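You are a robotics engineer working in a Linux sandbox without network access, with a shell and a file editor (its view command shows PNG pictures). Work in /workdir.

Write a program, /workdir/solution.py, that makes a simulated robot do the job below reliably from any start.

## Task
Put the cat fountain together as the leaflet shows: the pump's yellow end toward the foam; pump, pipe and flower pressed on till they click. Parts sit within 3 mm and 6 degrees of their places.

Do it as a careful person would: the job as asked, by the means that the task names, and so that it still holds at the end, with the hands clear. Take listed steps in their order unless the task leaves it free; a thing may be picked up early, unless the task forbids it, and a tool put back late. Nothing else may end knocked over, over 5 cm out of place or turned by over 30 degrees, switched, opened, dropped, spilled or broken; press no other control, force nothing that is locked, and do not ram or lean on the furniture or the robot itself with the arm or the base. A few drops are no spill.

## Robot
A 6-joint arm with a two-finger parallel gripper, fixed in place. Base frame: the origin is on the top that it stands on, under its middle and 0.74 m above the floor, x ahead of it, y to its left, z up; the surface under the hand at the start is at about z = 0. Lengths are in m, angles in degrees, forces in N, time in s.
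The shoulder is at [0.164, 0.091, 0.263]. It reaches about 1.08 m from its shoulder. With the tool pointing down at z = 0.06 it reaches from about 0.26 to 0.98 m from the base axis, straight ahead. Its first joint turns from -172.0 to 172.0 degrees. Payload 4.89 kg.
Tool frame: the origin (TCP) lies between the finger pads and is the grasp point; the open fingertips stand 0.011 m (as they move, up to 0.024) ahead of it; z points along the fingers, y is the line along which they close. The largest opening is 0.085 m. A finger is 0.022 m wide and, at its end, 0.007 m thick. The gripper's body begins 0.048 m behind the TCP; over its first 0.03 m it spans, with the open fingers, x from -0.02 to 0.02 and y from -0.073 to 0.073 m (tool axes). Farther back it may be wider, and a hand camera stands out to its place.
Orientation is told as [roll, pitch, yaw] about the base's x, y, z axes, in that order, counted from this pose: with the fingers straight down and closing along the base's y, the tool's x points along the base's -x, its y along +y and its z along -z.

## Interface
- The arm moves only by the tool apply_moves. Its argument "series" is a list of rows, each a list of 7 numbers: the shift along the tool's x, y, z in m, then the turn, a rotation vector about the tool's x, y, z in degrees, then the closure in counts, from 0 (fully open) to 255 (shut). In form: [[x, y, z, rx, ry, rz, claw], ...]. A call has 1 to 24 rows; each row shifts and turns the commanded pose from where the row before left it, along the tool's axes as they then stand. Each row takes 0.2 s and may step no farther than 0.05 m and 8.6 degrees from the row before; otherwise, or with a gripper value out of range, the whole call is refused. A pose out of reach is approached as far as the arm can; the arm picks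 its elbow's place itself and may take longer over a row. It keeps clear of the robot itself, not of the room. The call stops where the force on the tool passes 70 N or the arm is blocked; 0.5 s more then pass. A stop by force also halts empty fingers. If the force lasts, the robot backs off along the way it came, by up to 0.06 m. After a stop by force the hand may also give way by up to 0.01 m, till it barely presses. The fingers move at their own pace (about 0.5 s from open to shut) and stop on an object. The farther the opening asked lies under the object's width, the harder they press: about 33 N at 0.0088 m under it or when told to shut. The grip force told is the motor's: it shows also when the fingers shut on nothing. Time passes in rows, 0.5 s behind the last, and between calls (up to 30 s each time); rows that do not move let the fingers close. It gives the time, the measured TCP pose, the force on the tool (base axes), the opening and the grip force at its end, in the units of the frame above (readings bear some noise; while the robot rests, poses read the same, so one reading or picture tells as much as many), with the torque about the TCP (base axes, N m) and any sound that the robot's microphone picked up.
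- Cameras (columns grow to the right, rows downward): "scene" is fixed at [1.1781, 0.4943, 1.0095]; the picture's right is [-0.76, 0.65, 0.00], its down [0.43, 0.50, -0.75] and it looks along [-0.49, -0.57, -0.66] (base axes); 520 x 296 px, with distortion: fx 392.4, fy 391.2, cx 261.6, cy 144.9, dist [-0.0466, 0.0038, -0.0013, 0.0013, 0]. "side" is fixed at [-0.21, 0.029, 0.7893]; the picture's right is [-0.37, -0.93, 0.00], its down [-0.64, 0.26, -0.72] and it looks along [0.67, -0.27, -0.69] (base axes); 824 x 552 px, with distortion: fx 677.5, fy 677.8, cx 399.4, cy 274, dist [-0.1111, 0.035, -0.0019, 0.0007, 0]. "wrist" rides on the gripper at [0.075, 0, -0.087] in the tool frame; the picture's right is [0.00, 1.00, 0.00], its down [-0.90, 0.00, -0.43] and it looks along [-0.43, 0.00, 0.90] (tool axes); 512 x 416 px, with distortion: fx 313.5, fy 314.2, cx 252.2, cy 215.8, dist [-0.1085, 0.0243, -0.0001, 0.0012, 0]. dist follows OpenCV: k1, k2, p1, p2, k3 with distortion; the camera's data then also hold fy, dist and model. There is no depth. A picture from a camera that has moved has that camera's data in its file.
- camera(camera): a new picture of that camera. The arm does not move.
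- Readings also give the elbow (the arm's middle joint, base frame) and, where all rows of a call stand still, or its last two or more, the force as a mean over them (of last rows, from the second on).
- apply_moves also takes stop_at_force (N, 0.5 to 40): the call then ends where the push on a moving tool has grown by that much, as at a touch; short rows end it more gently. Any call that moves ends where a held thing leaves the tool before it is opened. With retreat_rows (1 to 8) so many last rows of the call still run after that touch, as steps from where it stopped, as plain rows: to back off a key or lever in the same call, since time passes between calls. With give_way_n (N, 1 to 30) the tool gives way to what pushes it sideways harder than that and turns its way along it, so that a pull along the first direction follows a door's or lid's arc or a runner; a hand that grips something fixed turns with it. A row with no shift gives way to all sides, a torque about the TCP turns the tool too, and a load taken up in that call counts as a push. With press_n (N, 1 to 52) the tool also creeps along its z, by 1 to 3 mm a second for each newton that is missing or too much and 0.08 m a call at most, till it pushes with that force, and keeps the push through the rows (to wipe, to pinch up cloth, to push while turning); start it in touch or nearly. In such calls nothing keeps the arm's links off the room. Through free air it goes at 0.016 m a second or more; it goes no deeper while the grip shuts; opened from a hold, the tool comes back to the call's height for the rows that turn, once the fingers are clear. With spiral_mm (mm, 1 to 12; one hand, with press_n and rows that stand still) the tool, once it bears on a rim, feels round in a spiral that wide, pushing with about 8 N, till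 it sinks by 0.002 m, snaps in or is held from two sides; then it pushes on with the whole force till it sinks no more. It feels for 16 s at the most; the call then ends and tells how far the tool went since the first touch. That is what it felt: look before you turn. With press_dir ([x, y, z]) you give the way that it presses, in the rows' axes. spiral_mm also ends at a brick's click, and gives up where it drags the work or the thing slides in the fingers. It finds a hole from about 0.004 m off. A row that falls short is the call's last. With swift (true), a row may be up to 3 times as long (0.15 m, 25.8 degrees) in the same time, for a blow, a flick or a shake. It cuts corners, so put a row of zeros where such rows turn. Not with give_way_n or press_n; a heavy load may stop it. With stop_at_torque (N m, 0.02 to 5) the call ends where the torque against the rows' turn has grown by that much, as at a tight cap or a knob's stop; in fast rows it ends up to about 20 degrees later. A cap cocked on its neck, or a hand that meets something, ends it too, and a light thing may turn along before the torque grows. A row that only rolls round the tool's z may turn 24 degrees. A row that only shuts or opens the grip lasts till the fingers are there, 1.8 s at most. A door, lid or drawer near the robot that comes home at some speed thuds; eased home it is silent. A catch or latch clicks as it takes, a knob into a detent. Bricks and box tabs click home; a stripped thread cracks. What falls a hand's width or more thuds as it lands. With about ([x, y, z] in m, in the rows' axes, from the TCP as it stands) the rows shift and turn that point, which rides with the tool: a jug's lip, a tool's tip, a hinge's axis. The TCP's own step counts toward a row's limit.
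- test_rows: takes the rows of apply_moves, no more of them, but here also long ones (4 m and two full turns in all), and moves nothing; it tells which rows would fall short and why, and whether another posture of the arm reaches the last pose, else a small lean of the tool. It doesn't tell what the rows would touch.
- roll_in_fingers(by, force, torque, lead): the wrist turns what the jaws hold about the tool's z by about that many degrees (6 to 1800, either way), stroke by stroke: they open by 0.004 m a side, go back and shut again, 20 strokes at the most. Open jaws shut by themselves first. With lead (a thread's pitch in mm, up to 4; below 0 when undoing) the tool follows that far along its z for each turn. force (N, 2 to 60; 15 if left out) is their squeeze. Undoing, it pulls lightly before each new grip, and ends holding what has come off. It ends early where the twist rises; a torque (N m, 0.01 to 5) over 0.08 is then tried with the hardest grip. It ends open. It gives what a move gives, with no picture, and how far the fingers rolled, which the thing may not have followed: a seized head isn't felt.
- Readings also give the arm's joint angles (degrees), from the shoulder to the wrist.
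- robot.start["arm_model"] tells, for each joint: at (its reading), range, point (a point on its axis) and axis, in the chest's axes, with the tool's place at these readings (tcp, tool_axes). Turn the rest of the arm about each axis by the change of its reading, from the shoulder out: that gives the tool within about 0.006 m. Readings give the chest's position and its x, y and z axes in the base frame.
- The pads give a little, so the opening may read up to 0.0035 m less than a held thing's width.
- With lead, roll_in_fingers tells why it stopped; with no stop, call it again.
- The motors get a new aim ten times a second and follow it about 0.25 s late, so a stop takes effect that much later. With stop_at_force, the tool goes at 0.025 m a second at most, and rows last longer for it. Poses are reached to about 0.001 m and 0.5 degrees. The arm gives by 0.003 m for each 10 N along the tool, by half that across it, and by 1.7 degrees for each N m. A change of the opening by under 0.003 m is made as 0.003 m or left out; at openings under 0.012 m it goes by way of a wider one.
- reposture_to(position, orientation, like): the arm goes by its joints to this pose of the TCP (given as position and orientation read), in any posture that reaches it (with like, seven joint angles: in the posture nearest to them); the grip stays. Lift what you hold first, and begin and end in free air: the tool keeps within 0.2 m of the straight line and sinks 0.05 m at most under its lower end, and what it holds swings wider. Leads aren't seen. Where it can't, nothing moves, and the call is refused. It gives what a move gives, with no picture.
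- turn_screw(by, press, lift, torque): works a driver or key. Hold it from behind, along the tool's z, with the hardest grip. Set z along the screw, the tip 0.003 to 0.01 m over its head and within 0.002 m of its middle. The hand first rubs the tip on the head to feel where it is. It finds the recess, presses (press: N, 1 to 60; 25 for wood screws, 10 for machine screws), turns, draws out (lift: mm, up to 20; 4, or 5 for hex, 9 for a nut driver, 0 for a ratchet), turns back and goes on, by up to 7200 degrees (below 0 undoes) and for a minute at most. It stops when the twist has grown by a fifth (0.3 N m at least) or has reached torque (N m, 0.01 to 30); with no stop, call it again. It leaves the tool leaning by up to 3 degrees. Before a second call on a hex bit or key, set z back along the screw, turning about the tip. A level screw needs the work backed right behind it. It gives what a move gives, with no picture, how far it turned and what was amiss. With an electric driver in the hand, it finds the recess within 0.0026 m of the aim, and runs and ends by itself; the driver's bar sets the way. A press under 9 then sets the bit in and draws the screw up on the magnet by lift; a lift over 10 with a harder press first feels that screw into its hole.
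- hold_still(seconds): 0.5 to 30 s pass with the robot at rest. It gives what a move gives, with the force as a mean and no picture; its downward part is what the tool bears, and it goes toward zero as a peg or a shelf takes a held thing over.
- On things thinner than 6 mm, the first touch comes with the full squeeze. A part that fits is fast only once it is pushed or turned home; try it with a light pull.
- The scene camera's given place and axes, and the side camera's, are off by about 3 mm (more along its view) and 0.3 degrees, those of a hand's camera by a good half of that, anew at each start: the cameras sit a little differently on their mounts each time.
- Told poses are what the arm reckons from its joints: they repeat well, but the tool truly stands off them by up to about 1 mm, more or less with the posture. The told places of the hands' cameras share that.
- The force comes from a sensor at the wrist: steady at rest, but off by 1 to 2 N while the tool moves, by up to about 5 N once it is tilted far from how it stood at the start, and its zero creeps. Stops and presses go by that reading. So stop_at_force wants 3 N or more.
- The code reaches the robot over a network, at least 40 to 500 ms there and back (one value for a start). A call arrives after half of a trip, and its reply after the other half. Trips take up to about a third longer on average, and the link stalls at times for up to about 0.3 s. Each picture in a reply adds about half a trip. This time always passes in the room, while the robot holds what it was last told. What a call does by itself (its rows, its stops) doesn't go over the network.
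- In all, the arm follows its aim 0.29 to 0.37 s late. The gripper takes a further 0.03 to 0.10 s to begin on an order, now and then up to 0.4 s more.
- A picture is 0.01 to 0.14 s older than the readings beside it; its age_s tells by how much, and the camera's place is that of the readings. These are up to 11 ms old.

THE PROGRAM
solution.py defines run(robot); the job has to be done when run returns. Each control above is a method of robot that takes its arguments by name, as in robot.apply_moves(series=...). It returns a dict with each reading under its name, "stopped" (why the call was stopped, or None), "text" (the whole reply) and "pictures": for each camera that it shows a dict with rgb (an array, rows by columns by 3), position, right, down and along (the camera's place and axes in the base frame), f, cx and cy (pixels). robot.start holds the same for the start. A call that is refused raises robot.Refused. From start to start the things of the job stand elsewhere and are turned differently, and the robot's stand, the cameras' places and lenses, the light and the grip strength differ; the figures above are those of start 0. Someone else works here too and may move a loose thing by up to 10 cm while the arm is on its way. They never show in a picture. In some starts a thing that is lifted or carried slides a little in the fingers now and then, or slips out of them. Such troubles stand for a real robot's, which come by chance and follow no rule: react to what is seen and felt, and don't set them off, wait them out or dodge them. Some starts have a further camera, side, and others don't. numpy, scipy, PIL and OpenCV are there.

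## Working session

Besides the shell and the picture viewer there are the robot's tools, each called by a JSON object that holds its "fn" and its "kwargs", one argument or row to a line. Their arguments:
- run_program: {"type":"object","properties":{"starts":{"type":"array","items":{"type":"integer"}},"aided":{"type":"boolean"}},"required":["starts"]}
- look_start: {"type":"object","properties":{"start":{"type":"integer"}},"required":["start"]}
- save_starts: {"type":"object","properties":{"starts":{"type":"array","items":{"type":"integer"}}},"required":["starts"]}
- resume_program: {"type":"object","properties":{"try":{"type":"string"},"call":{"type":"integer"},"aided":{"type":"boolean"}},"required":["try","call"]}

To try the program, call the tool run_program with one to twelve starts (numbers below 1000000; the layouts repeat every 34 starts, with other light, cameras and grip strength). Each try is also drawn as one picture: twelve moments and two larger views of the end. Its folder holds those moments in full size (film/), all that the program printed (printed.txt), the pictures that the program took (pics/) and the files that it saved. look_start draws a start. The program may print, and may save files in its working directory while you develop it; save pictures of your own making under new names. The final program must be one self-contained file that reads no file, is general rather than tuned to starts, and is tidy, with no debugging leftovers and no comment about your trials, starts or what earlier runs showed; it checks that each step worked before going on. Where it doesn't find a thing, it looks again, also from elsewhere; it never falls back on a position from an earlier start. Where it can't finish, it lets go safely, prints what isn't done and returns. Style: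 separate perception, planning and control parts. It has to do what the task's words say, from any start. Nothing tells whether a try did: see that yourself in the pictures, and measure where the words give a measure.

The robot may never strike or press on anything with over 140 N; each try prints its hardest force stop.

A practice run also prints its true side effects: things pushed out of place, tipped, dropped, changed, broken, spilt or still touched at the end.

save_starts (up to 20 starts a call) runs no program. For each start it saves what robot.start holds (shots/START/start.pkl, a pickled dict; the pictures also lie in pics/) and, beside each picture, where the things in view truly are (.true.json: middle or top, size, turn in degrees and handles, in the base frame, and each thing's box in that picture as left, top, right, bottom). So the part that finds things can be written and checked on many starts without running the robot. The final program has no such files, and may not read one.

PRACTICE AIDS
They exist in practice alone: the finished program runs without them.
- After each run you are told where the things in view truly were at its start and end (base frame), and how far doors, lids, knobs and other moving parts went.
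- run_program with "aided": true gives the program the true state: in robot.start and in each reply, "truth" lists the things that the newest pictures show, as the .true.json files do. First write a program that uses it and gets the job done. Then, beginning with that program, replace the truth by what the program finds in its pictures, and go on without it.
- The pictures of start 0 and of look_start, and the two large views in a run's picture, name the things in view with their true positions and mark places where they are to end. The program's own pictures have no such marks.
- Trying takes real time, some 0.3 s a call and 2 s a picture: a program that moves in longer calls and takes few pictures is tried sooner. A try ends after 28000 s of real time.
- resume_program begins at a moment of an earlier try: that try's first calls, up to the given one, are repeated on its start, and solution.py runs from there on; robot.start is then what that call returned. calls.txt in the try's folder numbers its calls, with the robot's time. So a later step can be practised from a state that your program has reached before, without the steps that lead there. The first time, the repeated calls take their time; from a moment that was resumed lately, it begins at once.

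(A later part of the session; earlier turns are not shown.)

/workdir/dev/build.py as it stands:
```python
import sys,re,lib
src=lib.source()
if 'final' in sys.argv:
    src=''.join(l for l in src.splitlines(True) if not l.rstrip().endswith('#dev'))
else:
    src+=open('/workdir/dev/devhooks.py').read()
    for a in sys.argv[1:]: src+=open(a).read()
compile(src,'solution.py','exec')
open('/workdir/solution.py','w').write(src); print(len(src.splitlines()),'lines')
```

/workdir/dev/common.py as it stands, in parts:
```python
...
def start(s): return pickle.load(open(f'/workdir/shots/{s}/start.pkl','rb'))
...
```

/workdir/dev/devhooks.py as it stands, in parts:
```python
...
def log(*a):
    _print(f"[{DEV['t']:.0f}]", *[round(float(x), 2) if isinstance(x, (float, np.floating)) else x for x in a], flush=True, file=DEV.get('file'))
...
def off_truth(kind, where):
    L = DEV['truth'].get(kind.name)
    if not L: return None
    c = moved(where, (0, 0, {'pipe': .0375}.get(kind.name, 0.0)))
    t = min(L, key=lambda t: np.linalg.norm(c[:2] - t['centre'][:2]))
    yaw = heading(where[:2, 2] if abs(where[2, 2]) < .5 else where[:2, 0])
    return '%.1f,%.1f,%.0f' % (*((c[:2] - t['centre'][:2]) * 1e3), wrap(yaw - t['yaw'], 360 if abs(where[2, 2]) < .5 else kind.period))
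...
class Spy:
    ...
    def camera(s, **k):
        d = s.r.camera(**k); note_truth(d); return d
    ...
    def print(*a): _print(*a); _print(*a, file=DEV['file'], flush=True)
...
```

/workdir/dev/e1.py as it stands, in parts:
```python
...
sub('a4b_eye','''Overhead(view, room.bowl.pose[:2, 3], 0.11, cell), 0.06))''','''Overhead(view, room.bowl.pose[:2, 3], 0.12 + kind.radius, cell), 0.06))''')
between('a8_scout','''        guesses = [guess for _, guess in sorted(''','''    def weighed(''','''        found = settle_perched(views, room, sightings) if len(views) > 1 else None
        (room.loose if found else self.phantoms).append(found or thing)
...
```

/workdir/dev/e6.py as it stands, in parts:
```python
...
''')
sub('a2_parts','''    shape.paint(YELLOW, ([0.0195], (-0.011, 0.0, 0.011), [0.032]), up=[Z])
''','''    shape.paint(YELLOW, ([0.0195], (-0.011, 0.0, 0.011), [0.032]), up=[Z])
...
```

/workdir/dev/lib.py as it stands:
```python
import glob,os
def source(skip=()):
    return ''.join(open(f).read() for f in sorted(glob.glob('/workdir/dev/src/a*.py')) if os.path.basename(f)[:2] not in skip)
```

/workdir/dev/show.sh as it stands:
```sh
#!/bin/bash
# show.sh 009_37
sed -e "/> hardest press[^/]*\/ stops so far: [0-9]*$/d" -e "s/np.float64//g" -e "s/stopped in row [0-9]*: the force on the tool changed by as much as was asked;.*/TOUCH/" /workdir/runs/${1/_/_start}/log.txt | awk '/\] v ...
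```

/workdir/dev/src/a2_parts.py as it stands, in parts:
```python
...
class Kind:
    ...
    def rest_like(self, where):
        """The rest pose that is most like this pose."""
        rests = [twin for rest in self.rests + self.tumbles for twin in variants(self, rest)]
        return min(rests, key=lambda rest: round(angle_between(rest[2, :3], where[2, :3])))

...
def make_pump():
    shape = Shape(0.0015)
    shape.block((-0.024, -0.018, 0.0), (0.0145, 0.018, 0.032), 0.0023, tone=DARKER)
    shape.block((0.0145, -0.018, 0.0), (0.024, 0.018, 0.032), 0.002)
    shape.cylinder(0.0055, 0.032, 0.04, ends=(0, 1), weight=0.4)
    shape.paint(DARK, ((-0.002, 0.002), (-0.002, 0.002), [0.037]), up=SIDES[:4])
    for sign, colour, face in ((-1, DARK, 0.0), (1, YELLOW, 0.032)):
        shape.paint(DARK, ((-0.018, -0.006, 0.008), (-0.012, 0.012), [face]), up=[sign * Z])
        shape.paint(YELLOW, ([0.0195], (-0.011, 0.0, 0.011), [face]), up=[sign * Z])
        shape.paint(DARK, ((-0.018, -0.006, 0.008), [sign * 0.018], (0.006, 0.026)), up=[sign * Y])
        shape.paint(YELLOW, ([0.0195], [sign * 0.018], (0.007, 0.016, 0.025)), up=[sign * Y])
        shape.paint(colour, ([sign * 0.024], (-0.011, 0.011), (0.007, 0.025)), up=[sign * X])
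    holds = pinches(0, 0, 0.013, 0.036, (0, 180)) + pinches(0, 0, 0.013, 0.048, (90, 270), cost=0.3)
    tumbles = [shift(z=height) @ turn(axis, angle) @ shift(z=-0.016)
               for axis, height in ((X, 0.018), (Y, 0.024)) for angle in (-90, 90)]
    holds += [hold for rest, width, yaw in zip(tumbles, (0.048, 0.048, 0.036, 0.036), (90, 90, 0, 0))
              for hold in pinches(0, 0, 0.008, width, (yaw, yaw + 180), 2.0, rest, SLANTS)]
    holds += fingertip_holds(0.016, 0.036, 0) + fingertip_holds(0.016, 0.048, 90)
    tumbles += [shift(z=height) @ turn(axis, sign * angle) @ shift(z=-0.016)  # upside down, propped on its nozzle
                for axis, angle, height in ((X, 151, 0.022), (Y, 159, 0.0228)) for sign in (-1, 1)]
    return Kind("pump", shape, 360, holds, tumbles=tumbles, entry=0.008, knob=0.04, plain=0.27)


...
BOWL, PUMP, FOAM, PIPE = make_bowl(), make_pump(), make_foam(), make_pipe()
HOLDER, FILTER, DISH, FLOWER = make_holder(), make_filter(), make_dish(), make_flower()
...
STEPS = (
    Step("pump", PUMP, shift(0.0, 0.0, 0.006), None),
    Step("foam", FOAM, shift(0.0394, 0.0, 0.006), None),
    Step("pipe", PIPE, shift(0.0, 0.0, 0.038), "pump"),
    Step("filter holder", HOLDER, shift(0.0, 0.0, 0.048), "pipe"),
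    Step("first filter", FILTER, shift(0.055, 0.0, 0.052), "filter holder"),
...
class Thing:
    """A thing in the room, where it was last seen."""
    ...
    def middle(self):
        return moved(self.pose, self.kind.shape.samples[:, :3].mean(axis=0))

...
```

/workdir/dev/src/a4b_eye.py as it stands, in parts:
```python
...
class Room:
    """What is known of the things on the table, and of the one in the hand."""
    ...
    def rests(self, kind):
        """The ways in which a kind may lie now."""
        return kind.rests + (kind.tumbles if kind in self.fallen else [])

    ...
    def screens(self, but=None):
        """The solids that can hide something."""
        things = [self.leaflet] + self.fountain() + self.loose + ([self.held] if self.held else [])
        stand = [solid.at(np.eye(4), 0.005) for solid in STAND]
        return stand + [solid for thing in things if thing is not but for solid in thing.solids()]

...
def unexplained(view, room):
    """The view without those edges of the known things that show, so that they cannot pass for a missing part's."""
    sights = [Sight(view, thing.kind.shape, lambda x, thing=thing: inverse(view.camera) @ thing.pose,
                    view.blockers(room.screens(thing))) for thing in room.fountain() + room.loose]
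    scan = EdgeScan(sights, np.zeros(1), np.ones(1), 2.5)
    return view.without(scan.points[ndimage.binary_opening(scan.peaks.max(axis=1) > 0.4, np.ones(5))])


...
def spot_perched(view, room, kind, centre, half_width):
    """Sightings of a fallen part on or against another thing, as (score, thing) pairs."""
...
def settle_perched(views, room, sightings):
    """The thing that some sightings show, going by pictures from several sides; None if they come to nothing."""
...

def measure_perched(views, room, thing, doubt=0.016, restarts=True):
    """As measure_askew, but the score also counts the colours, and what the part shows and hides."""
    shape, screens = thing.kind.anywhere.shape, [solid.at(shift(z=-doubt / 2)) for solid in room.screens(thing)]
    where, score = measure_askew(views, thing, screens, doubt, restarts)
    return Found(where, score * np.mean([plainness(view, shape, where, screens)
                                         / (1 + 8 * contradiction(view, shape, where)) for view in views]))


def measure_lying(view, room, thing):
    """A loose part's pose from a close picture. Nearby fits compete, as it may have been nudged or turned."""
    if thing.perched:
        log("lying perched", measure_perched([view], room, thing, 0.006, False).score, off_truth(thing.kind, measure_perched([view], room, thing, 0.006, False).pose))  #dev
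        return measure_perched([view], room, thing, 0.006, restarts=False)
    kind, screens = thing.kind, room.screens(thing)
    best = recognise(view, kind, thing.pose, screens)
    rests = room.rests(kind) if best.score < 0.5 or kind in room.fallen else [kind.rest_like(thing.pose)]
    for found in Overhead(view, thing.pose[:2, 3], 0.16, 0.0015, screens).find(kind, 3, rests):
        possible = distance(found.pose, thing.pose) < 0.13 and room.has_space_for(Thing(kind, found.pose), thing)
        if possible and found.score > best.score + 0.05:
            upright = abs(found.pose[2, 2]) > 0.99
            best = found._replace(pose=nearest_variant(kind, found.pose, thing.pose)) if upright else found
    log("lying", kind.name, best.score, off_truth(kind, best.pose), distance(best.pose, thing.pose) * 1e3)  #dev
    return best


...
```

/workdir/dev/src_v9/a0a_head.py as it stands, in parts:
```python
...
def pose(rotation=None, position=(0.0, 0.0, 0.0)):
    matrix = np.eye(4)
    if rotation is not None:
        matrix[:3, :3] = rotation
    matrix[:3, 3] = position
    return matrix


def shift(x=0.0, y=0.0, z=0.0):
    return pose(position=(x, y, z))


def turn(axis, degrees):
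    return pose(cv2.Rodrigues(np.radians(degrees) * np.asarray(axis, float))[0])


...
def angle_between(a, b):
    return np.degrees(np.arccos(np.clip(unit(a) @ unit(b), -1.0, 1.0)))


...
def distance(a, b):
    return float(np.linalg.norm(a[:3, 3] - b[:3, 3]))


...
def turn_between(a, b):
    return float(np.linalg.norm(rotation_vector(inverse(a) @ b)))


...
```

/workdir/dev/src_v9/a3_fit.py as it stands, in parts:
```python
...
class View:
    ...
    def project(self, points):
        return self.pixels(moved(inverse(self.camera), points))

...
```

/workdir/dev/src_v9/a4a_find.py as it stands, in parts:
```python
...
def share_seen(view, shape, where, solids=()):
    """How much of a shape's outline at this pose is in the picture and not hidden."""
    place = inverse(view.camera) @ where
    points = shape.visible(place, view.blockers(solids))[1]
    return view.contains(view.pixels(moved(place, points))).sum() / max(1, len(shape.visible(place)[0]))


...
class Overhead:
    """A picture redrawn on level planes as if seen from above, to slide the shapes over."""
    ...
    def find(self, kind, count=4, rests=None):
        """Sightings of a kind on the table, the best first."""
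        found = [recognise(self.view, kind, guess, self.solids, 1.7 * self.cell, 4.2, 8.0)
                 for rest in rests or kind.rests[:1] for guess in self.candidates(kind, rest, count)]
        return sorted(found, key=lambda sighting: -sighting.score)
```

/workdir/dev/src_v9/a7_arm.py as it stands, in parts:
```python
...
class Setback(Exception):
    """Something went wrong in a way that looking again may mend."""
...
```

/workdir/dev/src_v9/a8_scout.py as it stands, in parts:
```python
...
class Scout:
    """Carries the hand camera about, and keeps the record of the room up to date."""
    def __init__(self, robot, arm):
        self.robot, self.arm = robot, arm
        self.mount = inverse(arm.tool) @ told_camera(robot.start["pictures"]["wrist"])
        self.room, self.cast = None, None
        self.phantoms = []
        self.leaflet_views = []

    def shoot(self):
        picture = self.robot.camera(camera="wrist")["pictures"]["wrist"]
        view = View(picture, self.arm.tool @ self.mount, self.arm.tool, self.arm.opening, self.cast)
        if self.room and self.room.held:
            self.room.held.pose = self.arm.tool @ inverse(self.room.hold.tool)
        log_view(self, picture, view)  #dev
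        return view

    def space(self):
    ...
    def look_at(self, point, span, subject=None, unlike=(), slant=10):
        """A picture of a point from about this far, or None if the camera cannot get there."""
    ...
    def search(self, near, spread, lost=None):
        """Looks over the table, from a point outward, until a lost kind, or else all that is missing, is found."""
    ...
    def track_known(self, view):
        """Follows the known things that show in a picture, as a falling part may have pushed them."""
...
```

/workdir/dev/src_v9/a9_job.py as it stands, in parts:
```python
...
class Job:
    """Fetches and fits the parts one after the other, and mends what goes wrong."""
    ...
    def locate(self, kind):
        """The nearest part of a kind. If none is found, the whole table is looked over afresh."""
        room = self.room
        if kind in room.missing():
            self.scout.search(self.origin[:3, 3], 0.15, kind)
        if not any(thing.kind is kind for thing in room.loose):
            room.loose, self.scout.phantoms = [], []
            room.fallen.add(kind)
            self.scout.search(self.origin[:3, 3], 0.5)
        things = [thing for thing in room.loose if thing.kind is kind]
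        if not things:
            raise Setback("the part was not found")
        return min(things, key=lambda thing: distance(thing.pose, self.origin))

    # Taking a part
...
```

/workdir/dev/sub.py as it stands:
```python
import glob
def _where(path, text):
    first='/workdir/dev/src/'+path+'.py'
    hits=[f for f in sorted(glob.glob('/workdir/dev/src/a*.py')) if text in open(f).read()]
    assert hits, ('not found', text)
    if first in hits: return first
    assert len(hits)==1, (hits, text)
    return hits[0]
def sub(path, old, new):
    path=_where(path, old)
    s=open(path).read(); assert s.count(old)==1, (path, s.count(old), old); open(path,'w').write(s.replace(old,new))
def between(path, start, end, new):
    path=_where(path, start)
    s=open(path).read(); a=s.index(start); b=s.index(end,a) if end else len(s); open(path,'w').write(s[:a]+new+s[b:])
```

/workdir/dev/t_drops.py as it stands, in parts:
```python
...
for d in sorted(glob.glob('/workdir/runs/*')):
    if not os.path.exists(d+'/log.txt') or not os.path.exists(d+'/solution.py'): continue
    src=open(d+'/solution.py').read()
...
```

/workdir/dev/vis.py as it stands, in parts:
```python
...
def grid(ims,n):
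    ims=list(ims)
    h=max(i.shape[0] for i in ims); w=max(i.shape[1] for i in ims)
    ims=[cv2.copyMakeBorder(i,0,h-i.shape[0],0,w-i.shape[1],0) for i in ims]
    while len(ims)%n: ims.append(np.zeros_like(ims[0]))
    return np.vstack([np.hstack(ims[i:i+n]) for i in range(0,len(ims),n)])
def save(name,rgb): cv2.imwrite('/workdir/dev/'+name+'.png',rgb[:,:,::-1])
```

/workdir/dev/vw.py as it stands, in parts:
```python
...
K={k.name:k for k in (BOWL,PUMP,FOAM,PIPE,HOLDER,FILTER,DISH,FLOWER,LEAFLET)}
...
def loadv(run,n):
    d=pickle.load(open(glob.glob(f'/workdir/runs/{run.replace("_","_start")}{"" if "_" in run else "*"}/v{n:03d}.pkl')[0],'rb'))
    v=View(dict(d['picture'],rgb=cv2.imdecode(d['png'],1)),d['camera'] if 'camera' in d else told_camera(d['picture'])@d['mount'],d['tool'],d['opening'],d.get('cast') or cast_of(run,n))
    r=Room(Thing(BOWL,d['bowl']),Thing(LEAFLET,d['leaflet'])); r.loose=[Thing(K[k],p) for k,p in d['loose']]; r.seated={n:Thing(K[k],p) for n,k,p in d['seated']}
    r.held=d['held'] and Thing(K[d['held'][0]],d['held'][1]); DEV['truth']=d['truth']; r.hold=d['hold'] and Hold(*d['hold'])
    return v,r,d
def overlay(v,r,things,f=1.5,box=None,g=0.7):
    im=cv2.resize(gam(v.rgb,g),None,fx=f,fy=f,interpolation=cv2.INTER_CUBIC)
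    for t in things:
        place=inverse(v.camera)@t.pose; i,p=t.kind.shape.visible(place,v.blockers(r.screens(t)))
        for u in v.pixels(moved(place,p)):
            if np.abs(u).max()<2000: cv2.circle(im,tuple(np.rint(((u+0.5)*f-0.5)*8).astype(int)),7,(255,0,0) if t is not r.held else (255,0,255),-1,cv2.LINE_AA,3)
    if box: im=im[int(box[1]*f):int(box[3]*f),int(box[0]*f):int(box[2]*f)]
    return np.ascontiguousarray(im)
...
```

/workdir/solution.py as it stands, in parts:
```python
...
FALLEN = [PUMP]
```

```bash
cd /workdir/dev; cat > t_zoom.py <<'E'
import sys; A=sys.argv; sys.argv=['x']
from vw import *
run=A[1]; ims=[]
for n in map(int,A[3:]):
    v,r,d=loadv(run,n); k=K[A[2]]
    th=r.held if r.held and r.held.kind is k else next(t for t in r.loose+list(r.seated.values()) if t.kind is k)
    u=np.clip(v.project(th.middle()).round().astype(int),(80,70),(432,346))
    im=overlay(v,r,[],2,(u[0]-80,u[1]-70,u[0]+80,u[1]+70),0.5); cv2.putText(im,str(n),(5,18),0,.6,(255,0,0),2); ims.append(im)
save('a',grid(ims,5))
E
python3 t_zoom.py 041_120 pump 50 51 52 53 54 55 56 57 58 59 62 63 65 66 69
```

```text
(no output)
```

View /workdir/dev/a.png

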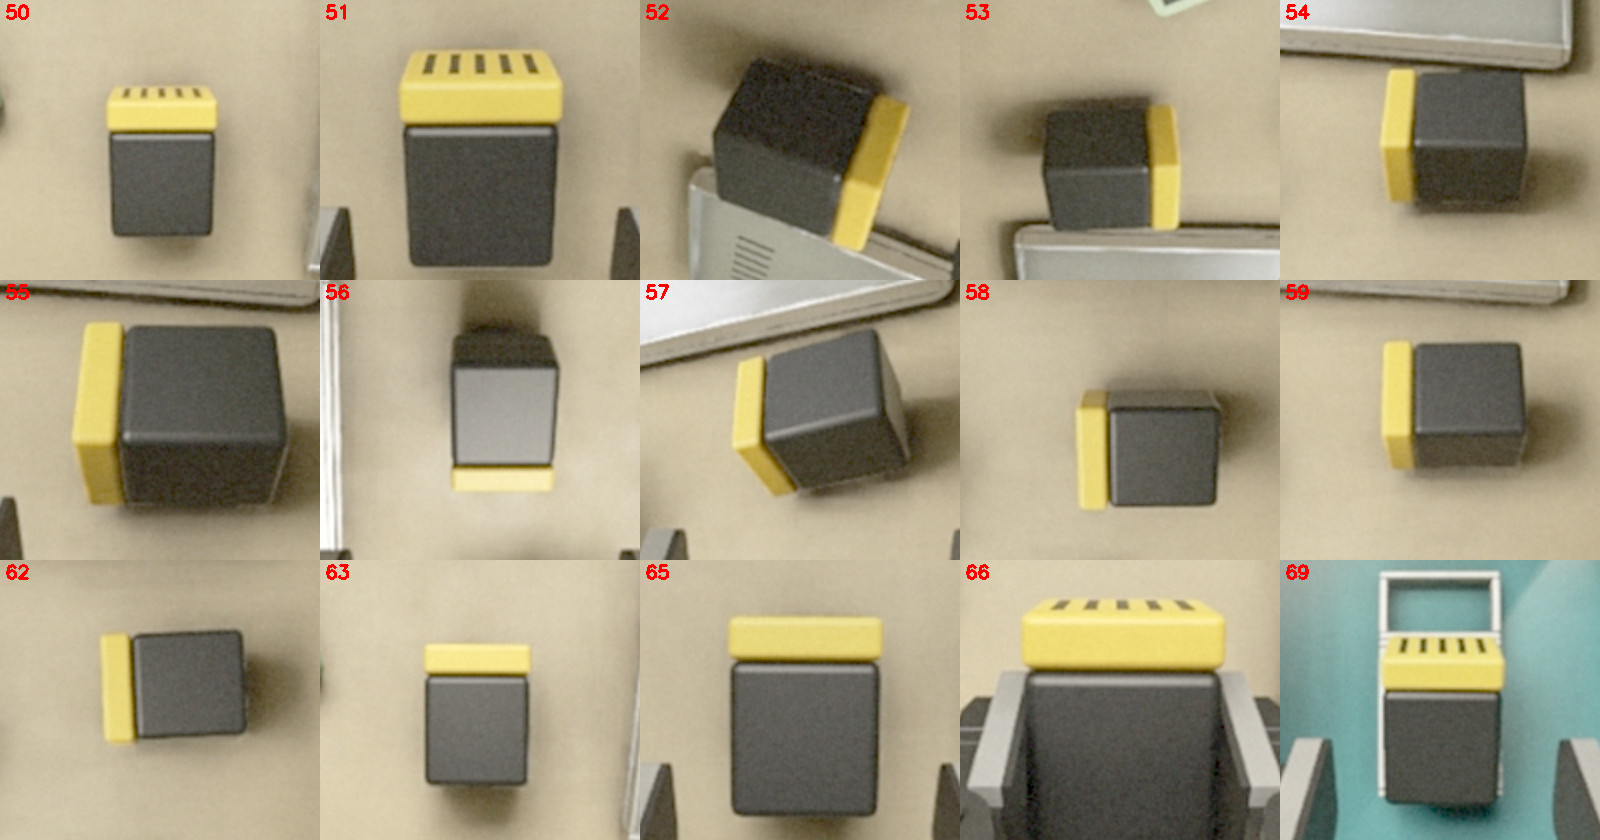

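```bash
cd /workdir/dev; cat > t_noz.py <<'E'
import sys,re,os; sys.argv=['x']
from vw import *
ims=[]; items=[]
for d in sorted(glob.glob('/workdir/runs/03[4589]*')):
    run=os.path.basename(d).replace('_start','_'); L=open(d+'/log.txt').read().splitlines(); n=None; got=[]
    for l in L:
        m=re.search(r'\] view (\d+) (\S+)',l)
        if m: n=int(m[1]); lab=m[2]
        if 'lying pump' in l and lab.startswith('confirm'): got.append(n)
        if 'gripped' in l: break
    for n in got[-2:]: items.append((run,n))
pickle.dump(items,open('noz.pkl','wb'))
for run,n in items[::2][:32]:
    v,r,d=loadv(run,n); th=next(t for t in r.loose if t.kind is PUMP)
    u=np.clip(v.project(th.middle()).round().astype(int),(50,50),(462,366))
    im=overlay(v,r,[],2,(u[0]-50,u[1]-50,u[0]+50,u[1]+50),0.5); cv2.putText(im,run[4:],(5,18),0,.6,(255,0,0),2); ims.append(im)
save('a',grid(ims,8)); print(len(items))
E
python3 t_noz.py
```

```text
62
```

View /workdir/dev/a.png

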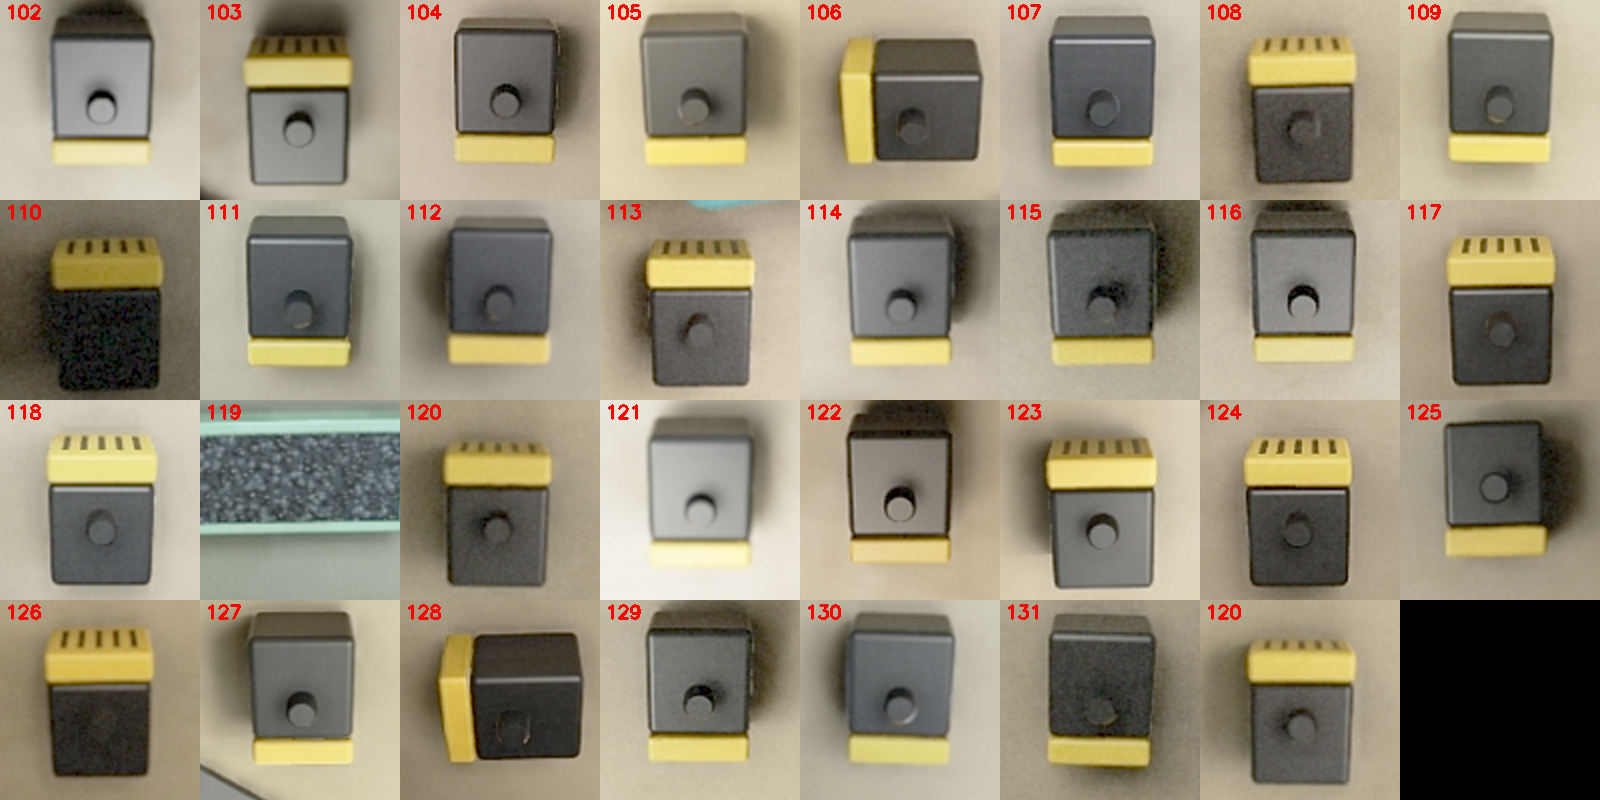

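```bash
cd /workdir/dev; python3 - <<'E'
from sub import *
sub('a2_parts','''    tumbles += [shift(z=height) @ turn(axis, sign * angle) @ shift(z=-0.016)  # upside down, propped on its nozzle
                for axis, angle, height in ((X, 151, 0.022), (Y, 159, 0.0228)) for sign in (-1, 1)]
''','''    on_nozzle = ((X, 180, 0.024), (X, 151, 0.022), (X, -151, 0.022), (Y, 159, 0.0228), (Y, -159, 0.0228))
    tumbles += [shift(z=height) @ turn(axis, angle) @ shift(z=-0.016) for axis, angle, height in on_nozzle]
''')
sub('a4b_eye','''def measure_perched(views''','''def settle_fallen(views, room, sighted):
    """How a fallen part lies, which one picture cannot tell for sure: as a thing, or None if it does not show."""
    kind = sighted.kind
    overheads = [Overhead(view, sighted.middle(), 0.03 + kind.radius, 0.0015, room.screens()) for view in views]
    guesses = [Thing(kind, found.pose) for overhead in overheads for rest in room.rests(kind)
               for found in overhead.find(kind, 2, [rest])[:1]]
    scores = [measure_perched(views, room, guess, 0.0012, restarts=False).score for guess in guesses]
    score, thing = max(zip(scores, guesses), key=lambda sighting: sighting[0], default=(0.0, sighted))
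    askew = measure_perched(views, room, thing)
    log("fallen", kind.name, sorted({(round(float(s), 2), round(angle_between(g.pose[:3, 2], Z))) for s, g in zip(scores, guesses)})[::-1][:7], off_truth(kind, thing.pose), "askew", askew.score, distance(askew.pose, thing.pose) * 1e3, turn_between(askew.pose, thing.pose))  #dev
    if askew.score > score + 0.1:
        score, thing = askew.score, Thing(kind, askew.pose, perched=True)
    return thing if score > 0.7 * kind.plain else None


def measure_perched(views''')
E
cat > t_fallen.py <<'E'
import sys,time; sys.argv=['x']
from vw import *
for ns in ((50,53,56),(52,54,58),(57,59,63),(53,58,62),(56,61,63)):
    L=[loadv('041_120',n) for n in ns]; room=L[0][1]; room.fallen.add(PUMP)
    th=next(t for t in room.loose if t.kind is PUMP); room.loose.remove(th)
    t=time.time(); r=settle_fallen([v for v,_,_ in L],room,th); print(round(time.time()-t,1),r and r.middle())
E
python3 t_fallen.py | cut -c1-220; grep -l "DROP .* [tf] " /workdir/runs/*/log.txt | tr '\n' ' '
```

```text
[0] fallen pump [(0.58, 180), (0.37, 0), (0.33, 159), (0.32, 151), (0.29, 159), (0.24, 151), (0.23, 90)] None askew 0.61 0.19 1.25
5.2 [0.43 0.23 0.02]
[0] fallen pump [(0.54, 180), (0.46, 151), (0.45, 151), (0.43, 90), (0.42, 90), (0.37, 90), (0.36, 0)] None askew 0.58 1.06 3.92
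5.2 [0.43 0.24 0.02]
[0] fallen pump [(0.59, 180), (0.58, 180), (0.39, 0), (0.38, 0), (0.36, 151), (0.35, 151), (0.3, 90)] None askew 0.61 1.07 1.99
5.1 [0.43 0.24 0.02]
[0] fallen pump [(0.6, 180), (0.53, 151), (0.51, 151), (0.5, 151), (0.47, 90), (0.45, 0), (0.43, 0)] None askew 0.64 1.15 3.69
5.0 [0.43 0.23 0.02]
[0] fallen pump [(0.59, 180), (0.44, 0), (0.38, 151), (0.36, 159), (0.35, 159), (0.27, 90), (0.26, 151)] None askew 0.59 1.75 1.74
5.2 [0.43 0.23 0.02]
/workdir/runs/028_start77/log.txt /workdir/runs/029_start77/log.txt 
```

```bash
cd /workdir/dev; python3 - <<'E'
from sub import *
sub('a4b_eye','''    rests = room.rests(kind) if best.score < 0.5 or kind in room.fallen else [kind.rest_like(thing.pose)]
''','''    alike = kind.rest_like(thing.pose)
    rests = kind.rests if best.score < 0.5 and not kind.tumbles else [alike]
''')
sub('a4b_eye','''    alike = kind.rest_like(thing.pose)
    rests = kind.rests if best.score < 0.5 and not kind.tumbles else [alike]
''','''    rests = kind.rests if best.score < 0.5 and not kind.tumbles else [kind.rest_like(thing.pose)]
''')
sub('a8_scout','''        views = []
        for _ in range(3):
            if view := self.look_at(thing.middle(), 0.2 + kind.radius, None, [other.tool for other in views], 25):
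                self.track_known(view)
                views.append(unexplained(view, room))
                sightings += spot_perched(views[-1], room, kind, thing.middle(), 0.04 + kind.radius)
        found = settle_perched(views, room, sightings) if len(views) > 1 else None
        (room.loose if found else self.phantoms).append(found or thing)
        return bool(found)
''','''        views = [unexplained(view, room) for view in self.look_round(thing)]
        for view in views:
            sightings += spot_perched(view, room, kind, thing.middle(), 0.04 + kind.radius)
        found = settle_perched(views, room, sightings) if len(views) > 1 else None
        (room.loose if found else self.phantoms).append(found or thing)
        return bool(found)

    def look_round(self, thing):
        """Pictures of a thing from three sides."""
        views, span = [], 0.2 + thing.kind.radius
        for _ in range(3):
            if view := self.look_at(thing.middle(), span, thing, [other.tool for other in views], 25):
                self.track_known(view)
                views.append(view)
        return views

    def examine(self, thing):
        """Makes out which way up a fallen part lies, and gives its new record."""
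        room, views = self.room, self.look_round(thing)
        room.loose.remove(thing)
        found = settle_fallen([unexplained(view, room) for view in views], room, thing) if views else thing
        if found is None:
            self.phantoms.append(thing)
            raise Setback("the part is not where it was seen")
        room.loose.append(found)
        return found
''')
sub('a9_job','''        return min(things, key=lambda thing: distance(thing.pose, self.origin))
''','''        thing = min(things, key=lambda thing: distance(thing.pose, self.origin))
        return self.scout.examine(thing) if kind.tumbles and kind in room.fallen and not thing.perched else thing
''')
E
cat > resume.py <<'E'


# ---- resume shim
_run3 = run
def run(robot):
    class R:
        def __getattr__(s, n): return getattr(robot, n)
    r = R(); r.start = dict(robot.start); pics = {}
    for c in ('scene', 'side', 'wrist'):
        try: pics[c] = robot.camera(camera=c)['pictures'][c]
        except Exception as e: print(c, e)
    r.start['pictures'] = pics
    _run3(r)
_search = Scout.search
def search(self, near, spread, lost=None):
    if not RS:
        RS.append(1); m = Room.missing
        Room.missing = lambda s: [k for k in m(s) if k is not FALLEN]
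        _search(self, near, spread); Room.missing = m; self.room.fallen.add(FALLEN)
    elif len(RS) == 1:
        RS.append(1); _search(self, np.array(NEAR), spread, lost)
    else: _search(self, near, spread, lost)
Scout.search = search
RS = []; FALLEN = PUMP; NEAR = (0.25, 0.25, 0.0); STEPS_ALL = STEPS
_co = Job.carry_out
def co(self, step):
    if step.name == 'foam': raise KeyboardInterrupt
    _co(self, step)
Job.carry_out = co
_run4 = run
def run(robot):
    try: _run4(robot)
    except KeyboardInterrupt: print('END OF TEST')
E
cat > t_fallen2.py <<'E'
import sys,time,re,os; sys.argv=['x']
from vw import *
# upright parts, seen in search views and confirm views of ordinary runs
for run in ('034_110','038_126','038_131','035_115','034_108','038_124'):
    L=open(glob.glob('/workdir/runs/'+run.replace('_','_start'))[0]+'/log.txt').read().splitlines()
    for kind in (PUMP,FOAM,FILTER,FLOWER):
        n=None
        for l in L:
            m=re.search(r'\] view (\d+) (\S+)',l)
            if m: n=int(m[1]); lab=m[2]
            if f'lying {kind.name}' in l and lab.startswith('confirm'): break
        v,room,_=loadv(run,n+1); c=[t for t in room.loose if t.kind is kind]
        if not c: continue
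        th=min(c,key=lambda t:np.linalg.norm(t.middle()-v.tool[:3,3]))
        vs=[loadv(run,n)[0]]
        for k in range(5,n):
            w,_,d=loadv(run,k)
            if d['label'].startswith('look_at') and share_seen(w,kind.shape,th.pose,room.screens(th))>0.8 and np.linalg.norm(w.camera[:3,3]-th.middle())<0.5: vs.append(w)
        room.fallen.add(kind); room.loose.remove(th)
        print(run,len(vs[:3]),end=' '); r=settle_fallen([unexplained(v,room) for v in vs[:3]],room,th)
E
timeout 500 python3 t_fallen2.py | cut -c1-200
```

```text
Traceback (most recent call last):
  File "/workdir/dev/t_fallen2.py", line 5, in <module>
    L=open(glob.glob('/workdir/runs/'+run.replace('_','_start'))[0]+'/log.txt').read().splitlines()
           ~~~~~~~~~~~~~~~~~~~~~~~~~~~~~~~~~~~~~~~~~~~~~~~~~~~~~^^^
IndexError: list index out of range
```

```bash
cd /workdir/dev; sed -i "s/'034_110'/'035_110'/; s/'034_108'/'035_108'/" t_fallen2.py; ls -d /workdir/runs/03[45]* | xargs -n1 basename | tr '\n' ' '; timeout 550 python3 t_fallen2.py 2>&1 | cut -c1-170
```

```text
034_start102 034_start103 034_start104 034_start105 034_start106 034_start107 035_start108 035_start109 035_start110 035_start111 035_start112 035_start113 035_start114 035_start115 035_start116 035_start117 035_start118 035_start119 035_110 2 [0] fallen pump [(0.44, 180), (0.41, 0), (0.4, 90), (0.34, 90), (0.33, 159), (0.32, 159), (0.3, 90)] None askew 0.46 4.53 5.1
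035_110 2 [0] fallen foam [(0.66, 0), (0.65, 0), (0.42, 90), (0.41, 90), (0.4, 90), (0.39, 90), (0.3, 90)] None askew 0.74 2.97 1.12
035_110 2 [0] fallen filter [(0.65, 0), (0.34, 180), (0.21, 90), (0.18, 90), (0.17, 90), (0.03, 90)] None askew 0.67 4.91 14.23
035_110 2 [0] fallen flower [(0.73, 0), (0.68, 180), (0.27, 36), (0.26, 36), (0.23, 90), (0.22, 90), (0.16, 90)] None askew 0.77 2.6 0.84
038_126 2 [0] fallen pump [(0.6, 0), (0.5, 90), (0.38, 180), (0.38, 159), (0.36, 151), (0.35, 151), (0.29, 90)] None askew 0.67 2.84 3.65
038_126 3 [0] fallen foam [(0.74, 0), (0.51, 90), (0.46, 90), (0.43, 90), (0.42, 90)] None askew 0.75 1.09 3.77
038_126 2 [0] fallen filter [(0.83, 0), (0.38, 180), (0.15, 90), (0.11, 90), (0.06, 90)] None askew 0.84 0.6 0.72
038_126 2 [0] fallen flower [(0.77, 0), (0.68, 180), (0.37, 36), (0.3, 36), (0.28, 90), (0.22, 90), (0.15, 90)] None askew 0.77 0.97 1.58
038_131 2 [0] fallen pump [(0.61, 0), (0.44, 180), (0.43, 180), (0.43, 159), (0.42, 90), (0.41, 159), (0.32, 90)] None askew 0.64 6.96 11.07
038_131 2 [0] fallen foam [(0.81, 0), (0.53, 90), (0.48, 90), (0.45, 90), (0.39, 90)] None askew 0.81 0.66 1.66
038_131 1 [0] fallen filter [(0.87, 0), (0.28, 180), (0.19, 90), (0.1, 90)] None askew 0.87 0.39 0.52
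038_131 2 [0] fallen flower [(0.74, 0), (0.63, 180), (0.35, 90), (0.31, 36), (0.3, 36), (0.27, 90), (0.21, 90)] None askew 0.75 1.22 2.15
035_115 1 [0] fallen pump [(0.53, 0), (0.44, 159), (0.42, 180), (0.4, 159), (0.39, 90), (0.33, 90), (0.26, 151)] None askew 0.62 1.75 4.15
035_115 2 [0] fallen foam [(0.68, 0), (0.45, 90), (0.44, 90), (0.38, 90)] None askew 0.71 1.87 0.69
035_115 2 [0] fallen filter [(0.8, 0), (0.41, 180), (0.14, 90), (0.12, 90), (0.05, 90), (0.04, 90)] None askew 0.8 0.86 1.4
035_115 3 [0] fallen flower [(0.72, 0), (0.63, 180), (0.62, 180), (0.37, 36), (0.29, 36), (0.2, 36), (0.14, 90)] None askew 0.72 1.27 1.03
035_108 3 [0] fallen pump [(0.6, 0), (0.41, 151), (0.39, 180), (0.39, 90), (0.38, 90), (0.32, 151), (0.31, 151)] None askew 0.61 1.22 2.53
035_108 3 [0] fallen foam [(0.74, 0), (0.49, 90), (0.48, 90), (0.47, 90), (0.37, 90), (0.36, 90)] None askew 0.75 0.99 2.58
035_108 2 [0] fallen filter [(0.75, 0), (0.29, 180), (0.15, 90), (0.13, 90), (0.02, 90)] None askew 0.75 0.35 1.17
035_108 1 [0] fallen flower [(0.73, 0), (0.69, 180), (0.35, 36), (0.11, 90), (0.1, 90), (0.06, 90)] None askew 0.79 3.04 1.9
038_124 1 [0] fallen pump [(0.71, 0), (0.56, 159), (0.48, 180), (0.48, 90), (0.33, 90), (0.3, 151), (0.25, 151)] None askew 0.74 1.8 3.57
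038_124 2 [0] fallen foam [(0.84, 0), (0.64, 90), (0.55, 90), (0.43, 90), (0.42, 90)] None askew 0.84 0.24 1.34
038_124 1 [0] fallen filter [(0.85, 0), (0.22, 180), (0.17, 90), (0.14, 90)] None askew 0.85 0.55 0.81
038_124 2 [0] fallen flower [(0.74, 0), (0.64, 180), (0.62, 180), (0.41, 36), (0.22, 90), (0.15, 90), (0.14, 90)] None askew 0.74 0.95 1.49
```

```bash
cd /workdir/dev; sed -i 's/if askew.score > score + 0.1:/if askew.score > score + 0.12:/' src/a4b_eye.py; python3 build.py resume.py
```

```text
2465 lines
```

{"fn": "resume_program", "kwargs": {
  "try": "038_start120",
  "call": 35
}}

```text
start 120: the program ran to its end; ended at 486 s after 143 calls; force stops 0; side effects: none; picture: runs/042_start120/film.png
truly, at the start (base frame, m): fountain bowl middle [0.348, 0.028, 0.035], turned -146.0 degrees; foam strainer middle [0.138, 0.436, 0.014], turned -132.0 degrees; filter holder middle [0.421, -0.229, 0.015], turned -116.0 degrees; carbon filter middle [0.492, 0.143, 0.008], turned 174.0 degrees; carbon filter middle [0.566, 0.096, 0.008], turned -45.0 degrees; drinking dish middle [0.29, 0.272, 0.017], turned -125.0 degrees; fountain pump middle [0.102, 0.338, 0.02], turned 1.0 degrees; riser pipe middle [0.612, 0.012, 0.011], turned 100.0 degrees; flower spout middle [0.738, -0.108, 0.014], turned -102.0 degrees
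truly, at the end (base frame, m): fountain bowl middle [0.348, 0.028, 0.035], turned -146.0 degrees; foam strainer middle [0.138, 0.436, 0.014], turned -132.0 degrees; filter holder middle [0.421, -0.229, 0.015], turned -116.0 degrees; carbon filter middle [0.492, 0.143, 0.008], turned 174.0 degrees; carbon filter middle [0.566, 0.096, 0.008], turned -45.0 degrees; drinking dish middle [0.29, 0.271, 0.017], turned -125.0 degrees; fountain pump middle [0.348, 0.028, 0.026], turned -145.0 degrees; riser pipe middle [0.612, 0.012, 0.011], turned 100.0 degrees; flower spout middle [0.738, -0.108, 0.014], turned -102.0 degrees; leaflet middle [0.653, 0.309, 0.133], turned -44.0 degrees
pump: the part has slipped on the way
then: the part has left the fingers
END OF TEST
```

```bash
cd /workdir/dev; ./show.sh 042_120 | cut -c1-200 | sed -e "s/, None//g" | grep -v "spot\|missing\|leaflet\|TOUCH\|lying dish\|lying foam\|lying filter" | sed -n 8,70p
```

```text
[184] perched [(0.72, 41, 150), (0.49, 36, 124), (0.67, 41, 145), (0.74, 11, 29), (0.56, 25, 66)]
[203] lying flower 0.45 None 10.97
[203] lying pipe 0.48 None 4.26
[203] fountain [-0.84 -0.28  0.02 -0.22] 0.57 222 None
[203] perched [(0.66, 44, 152), (0.61, 38, 103), (0.59, 14, 27), (0.72, 50, 155), (0.63, 44, 162)]
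[203] perched [(0.73, 44, 151), (0.69, 15, 27), (0.42, 39, 124), (0.39, 22, 68), (0.69, 45, 153)]
[203] perched [(0.67, 45, 149), (0.49, 41, 169), (0.51, 11, 13), (0.47, 42, 132), (0.52, 33, 108)]
[203] examined [(0.63, 18, 29, 1), (0.63, 17, 29, 1), (0.61, 45, 152, 1), (0.61, 45, 152, 1), (0.61, 45, 152, 1)]
[203] PLAN pump False 0.66 28.98 0.0
v13 [222] lying perched 0.63 None
v14 [225] lying perched 0.66 None
[232] gripped 0.04 0.04 31.4
v15 [234] held pump fast [-0.26  0.44 -0.16] [ 0.   -0.13  0.07] [0.67 0.68 0.67 0.68 0.68]
v16 [237] held pump fast [-0.31  0.39 -0.07] [ 0.01 -0.23  0.04] [0.61 0.62 0.61 0.61 0.62]
[247] lying pump 0.49 None 4.54
[255] lying pump 0.42 None 7.0
[255] fountain [ 0.72  1.11  0.13 -0.09] 0.5 528 None
[266] lying pump 0.57 None 2.22
[266] fallen pump [(0.59, 180), (0.37, 0), (0.36, 0), (0.33, 159), (0.29, 90), (0.27, 159), (0.27, 151)] None askew 0.6 0.57 2.36
[266] PLAN pump False 4.78 55.01 35.0
v20 [277] lying pump 0.54 None 1.45
v21 [279] lying pump 0.49 None 1.22
[286] gripped 0.05 0.05 32.6
v22 [288] held pump fast [0.02 0.21 0.11] [0.05 0.07 0.12] [0.55 0.56 0.55 0.56 0.58]
v23 [296] held pump slid-sag [-0.35  0.46  2.62] [0.13 0.13 0.91] [0.41 0.37 0.34 0.63 0.65]
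[309] lying pump 0.6 None 0.56
[309] fountain [ 0.39  0.11 -0.2  -0.01] 0.52 521 None
[315] lying pump 0.41 None 0.27
[321] lying pump 0.61 None 0.42
[321] fallen pump [(0.59, 90), (0.35, 0), (0.27, 180), (0.26, 180), (0.24, 90), (0.21, 151), (0.2, 159)] None askew 0.6 0.49 1.79
[321] PLAN pump False 5.9 29.98 60.0
v27 [333] lying pump 0.62 None 1.21
v28 [336] lying pump 0.6 None 0.75
[343] gripped 0.05 0.05 31.4
[345]    > stopped in row 6: the held thing left the tool; the commanded pose is now the measured one
pump: the part has slipped on the way
v29 [345] far swing 0.23 0.02 [ 0.78 -0.05  1.94] [ -0.01 -70.2   -0.04]
[345] held pump fast [-0.08  0.07 -0.02] [-0.  0.  0.] [0.02 0.02 0.02 0.07 0.13]
then: the part has left the fingers
[361] lying pump 0.49 None 0.23
[368] lying pump 0.29 None 0.43
[374] lying pipe 0.56 None 2.82
[374] lying pump 0.47 None 0.42
[374] fountain [-1.6  -1.93  0.16 -0.04] 0.52 421 None
[374] fallen pump [(0.47, 90), (0.45, 90), (0.44, 90), (0.32, 0), (0.31, 0), (0.25, 180), (0.23, 180)] None askew 0.47 0.34 1.39
[374] PLAN pump False 5.89 30.0 60.0
v34 [391] lying pump 0.61 None 0.73
v35 [393] lying pump 0.59 None 1.01
[400] gripped 0.05 0.05 31.5
v36 [402] held pump fast [-0.35  0.21 -0.07] [-0.07  0.02 -0.13] [0.66 0.66 0.66 0.66 0.68]
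v37 [408] held pump fast [-0.24  0.15  0.07] [-0.08 -0.01  0.06] [0.63 0.63 0.63 0.64 0.68]
[419] lying pump 0.61 None 0.15
[428] lying pump 0.65 None 0.69
[428] fountain [ 1.27  1.7  -0.06 -0.05] 0.52 517 None
[438] lying pump 0.56 None 0.45
[438] fallen pump [(0.64, 0), (0.32, 180), (0.26, 159), (0.23, 151), (0.22, 151), (0.2, 159), (0.2, 90)] None askew 0.65 1.32 2.49
[438] PLAN pump True 0.32 5.04 5.0
v41 [447] lying pump 0.59 None 0.15
v42 [450] lying pump 0.63 None 0.46
[456] gripped 0.04 0.04 32.0
v43 [458] held pump fast [ 0.12  0.38 -0.01] [-0.    0.5  -0.05] [0.57 0.6  0.57 0.6  0.61]
v44 [466] held pump slid-sag [0.89 0.25 3.78] [-0.01  0.86  0.07] [0.55 0.5  0.52 0.69 0.72]
[468] fountain [ 0.18 -1.   -0.07  0.31] 0.74 323 None
```

```bash
cd /workdir/dev; cat > st_c.py <<'E'
SEED=2; SHARE=(0.15,0.85); CAP=26
MODES={'pump':'p','foam':'p','pipe':'p','first filter':'p','second filter':'t','flower':'t'}
E
python3 build.py stress.py st_c.py
```

```text
2515 lines
```

{"fn": "run_program", "kwargs": {
  "starts": [55,60,65]
}}

```text
start 55: the program ran to its end; ended at 928 s after 438 calls; force stops 0; side effects: none; picture: runs/043_start55/film.png
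truly, at the start (base frame, m): fountain bowl middle [0.568, -0.106, 0.035], turned 149.0 degrees; foam strainer middle [0.819, -0.275, 0.014], turned 73.0 degrees; filter holder middle [0.29, -0.166, 0.015], turned -93.0 degrees; carbon filter middle [0.395, -0.437, 0.008], turned -90.0 degrees; carbon filter middle [0.226, -0.506, 0.008], turned 95.0 degrees; drinking dish middle [0.588, -0.415, 0.017], turned -170.0 degrees; fountain pump middle [0.81, -0.182, 0.02], turned -132.0 degrees; riser pipe middle [0.184, -0.287, 0.038], turned -153.0 degrees; flower spout middle [0.333, -0.363, 0.014], turned 6.0 degrees
truly, at the end (base frame, m): fountain bowl middle [0.568, -0.106, 0.035], turned 149.0 degrees; foam strainer middle [0.533, -0.086, 0.02], turned 149.0 degrees; filter holder middle [0.569, -0.107, 0.063], turned -31.0 degrees; carbon filter middle [0.522, -0.079, 0.06], turned -31.0 degrees; carbon filter middle [0.616, -0.135, 0.06], turned -31.0 degrees; drinking dish middle [0.568, -0.106, 0.081], turned 149.0 degrees; fountain pump middle [0.568, -0.106, 0.026], turned 149.0 degrees; riser pipe middle [0.568, -0.106, 0.076], turned 52.0 degrees; flower spout middle [0.568, -0.106, 0.118], turned -150.0 degrees
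pump: stress drop
recovered pump after 104
foam: stress drop
recovered foam after 92
pipe: stress drop
recovered pipe after 88
first filter: stress drop
recovered first filter after 53
second filter: the part has slipped on the way
then: the part has left the fingers
second filter: stress drop
recovered second filter after 44
flower: stress drop
recovered flower after 40
The fountain is put together.

start 60: the program crashed; ended at 368 s after 128 calls; force stops 0; side effects: none; picture: runs/043_start60/film.png
truly, at the start (base frame, m): fountain bowl middle [0.557, -0.133, 0.035], turned -15.0 degrees; foam strainer middle [0.77, -0.213, 0.014], turned -28.0 degrees; filter holder middle [0.286, -0.225, 0.015], turned -81.0 degrees; carbon filter middle [0.561, -0.295, 0.008], turned 62.0 degrees; carbon filter middle [0.157, -0.423, 0.008], turned -128.0 degrees; drinking dish middle [0.807, -0.34, 0.017], turned 6.0 degrees; fountain pump middle [0.847, -0.485, 0.02], turned -118.0 degrees; riser pipe middle [0.242, -0.067, 0.038], turned -168.0 degrees; flower spout middle [0.135, -0.3, 0.014], turned -109.0 degrees; long oak board middle [-0.02, -0.37, 0.008], turned 179.0 degrees; leaflet middle [0.543, -0.542, 0.133], turned -179.0 degrees
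truly, at the end (base frame, m): fountain bowl middle [0.557, -0.133, 0.035], turned -15.0 degrees; foam strainer middle [0.77, -0.213, 0.014], turned -28.0 degrees; filter holder middle [0.286, -0.225, 0.015], turned -81.0 degrees; carbon filter middle [0.561, -0.295, 0.008], turned 62.0 degrees; carbon filter middle [0.157, -0.423, 0.008], turned -128.0 degrees; drinking dish middle [0.807, -0.34, 0.017], turned 6.0 degrees; fountain pump middle [0.45, -0.345, 0.02], turned 60.0 degrees; riser pipe middle [0.242, -0.067, 0.038], turned -168.0 degrees; flower spout middle [0.135, -0.3, 0.014], turned -109.0 degrees; leaflet middle [0.543, -0.542, 0.133], turned -179.0 degrees; long oak board middle [-0.02, -0.37, 0.008], turned 179.0 degrees
pump: there is no way to take the part there
pump: there is no way to take the part there
pump: stress drop
pump: the part does not come to lie as it should
Traceback (most recent call last):
  File "solution.py", line 2511, in run
    try: _run2(robot)
         ~~~~~^^^^^^^
  File "solution.py", line 2432, in run
    _run(Spy(robot))
    ~~~~^^^^^^^^^^^^
  File "solution.py", line 2380, in run
    job.assemble()
    ~~~~~~~~~~~~^^
  File "solution.py", line 2062, in assemble
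    self.persist(step.name, lambda: self.carry_out(step))
    ~~~~~~~~~~~~^^^^^^^^^^^^^^^^^^^^^^^^^^^^^^^^^^^^^^^^^
  File "solution.py", line 2068, in persist
    return action()
  File "solution.py", line 2062, in <lambda>
    self.persist(step.name, lambda: self.carry_out(step))
                                    ~~~~~~~~~~~~~~^^^^^^
  File "solution.py", line 2075, in carry_out
    self.fit(step)
    ~~~~~~~~^^^^^^
  File "solution.py", line 2086, in fit
    thing = self.locate(step.kind)
  File "solution.py", line 2128, in locate
    return self.scout.examine(thing) if kind.tumbles and kind in room.fallen and not thing.perched else thing
           ~~~~~~~~~~~~~~~~~~^^^^^^^
  File "solution.py", line 1966, in examine
    room, views = self.room, self.look_round(thing)
                             ~~~~~~~~~~~~~~~^^^^^^^
  File "solution.py", line 1959, in look_round
    if view := self.look_at(thing.middle(), span, thing, [other.tool for other in views], 25):
               ~~~~~~~~~~~~^^^^^^^^^^^^^^^^^^^^^^^^^^^^^^^^^^^^^^^^^^^^^^^^^^^^^^^^^^^^^^^^^^
  File "solution.py", line 1866, in look_at
    return self.shoot()
           ~~~~~~~~~~^^
  File "solution.py", line 2502, in shoot
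    c = np.array(min(DEV['truth'][ST['kind'].name][:2], key=lambda t: np.linalg.norm(np.array(t['centre']) - ST['at']))['centre'])
                     ~~~~~~~~~~~~^^^^^^^^^^^^^^^^^
KeyError: 'pump'

start 65: the program ran to its end; ended at 1254 s after 553 calls; force stops 0; side effects: none; picture: runs/043_start65/film.png
truly, at the start (base frame, m): fountain bowl middle [0.484, 0.226, 0.035], turned -143.0 degrees; foam strainer middle [0.662, 0.015, 0.014], turned 69.0 degrees; filter holder middle [0.346, -0.001, 0.015], turned 113.0 degrees; carbon filter middle [0.581, -0.024, 0.008], turned -149.0 degrees; carbon filter middle [0.496, -0.119, 0.008], turned -112.0 degrees; drinking dish middle [0.723, 0.379, 0.017], turned -19.0 degrees; fountain pump middle [0.619, 0.059, 0.02], turned -54.0 degrees; riser pipe middle [0.204, -0.118, 0.011], turned 25.0 degrees; flower spout middle [0.297, -0.231, 0.014], turned 133.0 degrees; leaflet middle [0.804, -0.092, 0.133], turned -138.0 degrees
truly, at the end (base frame, m): fountain bowl middle [0.484, 0.226, 0.035], turned -143.0 degrees; foam strainer middle [0.453, 0.202, 0.02], turned 37.0 degrees; filter holder middle [0.484, 0.225, 0.063], turned 37.0 degrees; carbon filter middle [0.528, 0.259, 0.06], turned 37.0 degrees; carbon filter middle [0.441, 0.192, 0.06], turned -143.0 degrees; drinking dish middle [0.484, 0.226, 0.081], turned 37.0 degrees; fountain pump middle [0.484, 0.226, 0.026], turned -143.0 degrees; riser pipe middle [0.484, 0.226, 0.076], turned 60.0 degrees; flower spout middle [0.484, 0.226, 0.118], turned -23.0 degrees
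pump: stress drop
recovered pump after 106
foam: stress drop
recovered foam after 146
pipe: stress drop
pipe: there is no way to take the part there
pipe: there is no way to take the part there
recovered pipe after 116
first filter: stress drop
recovered first filter after 51
second filter: the part has slipped on the way
then: the part has left the fingers
second filter: stress drop
second filter: the part has slipped on the way
then: the part has left the fingers
recovered second filter after 156
dish: the part has slipped on the way
then: the part has left the fingers
flower: the part has slipped on the way
then: the part has left the fingers
The fountain is put together.
```

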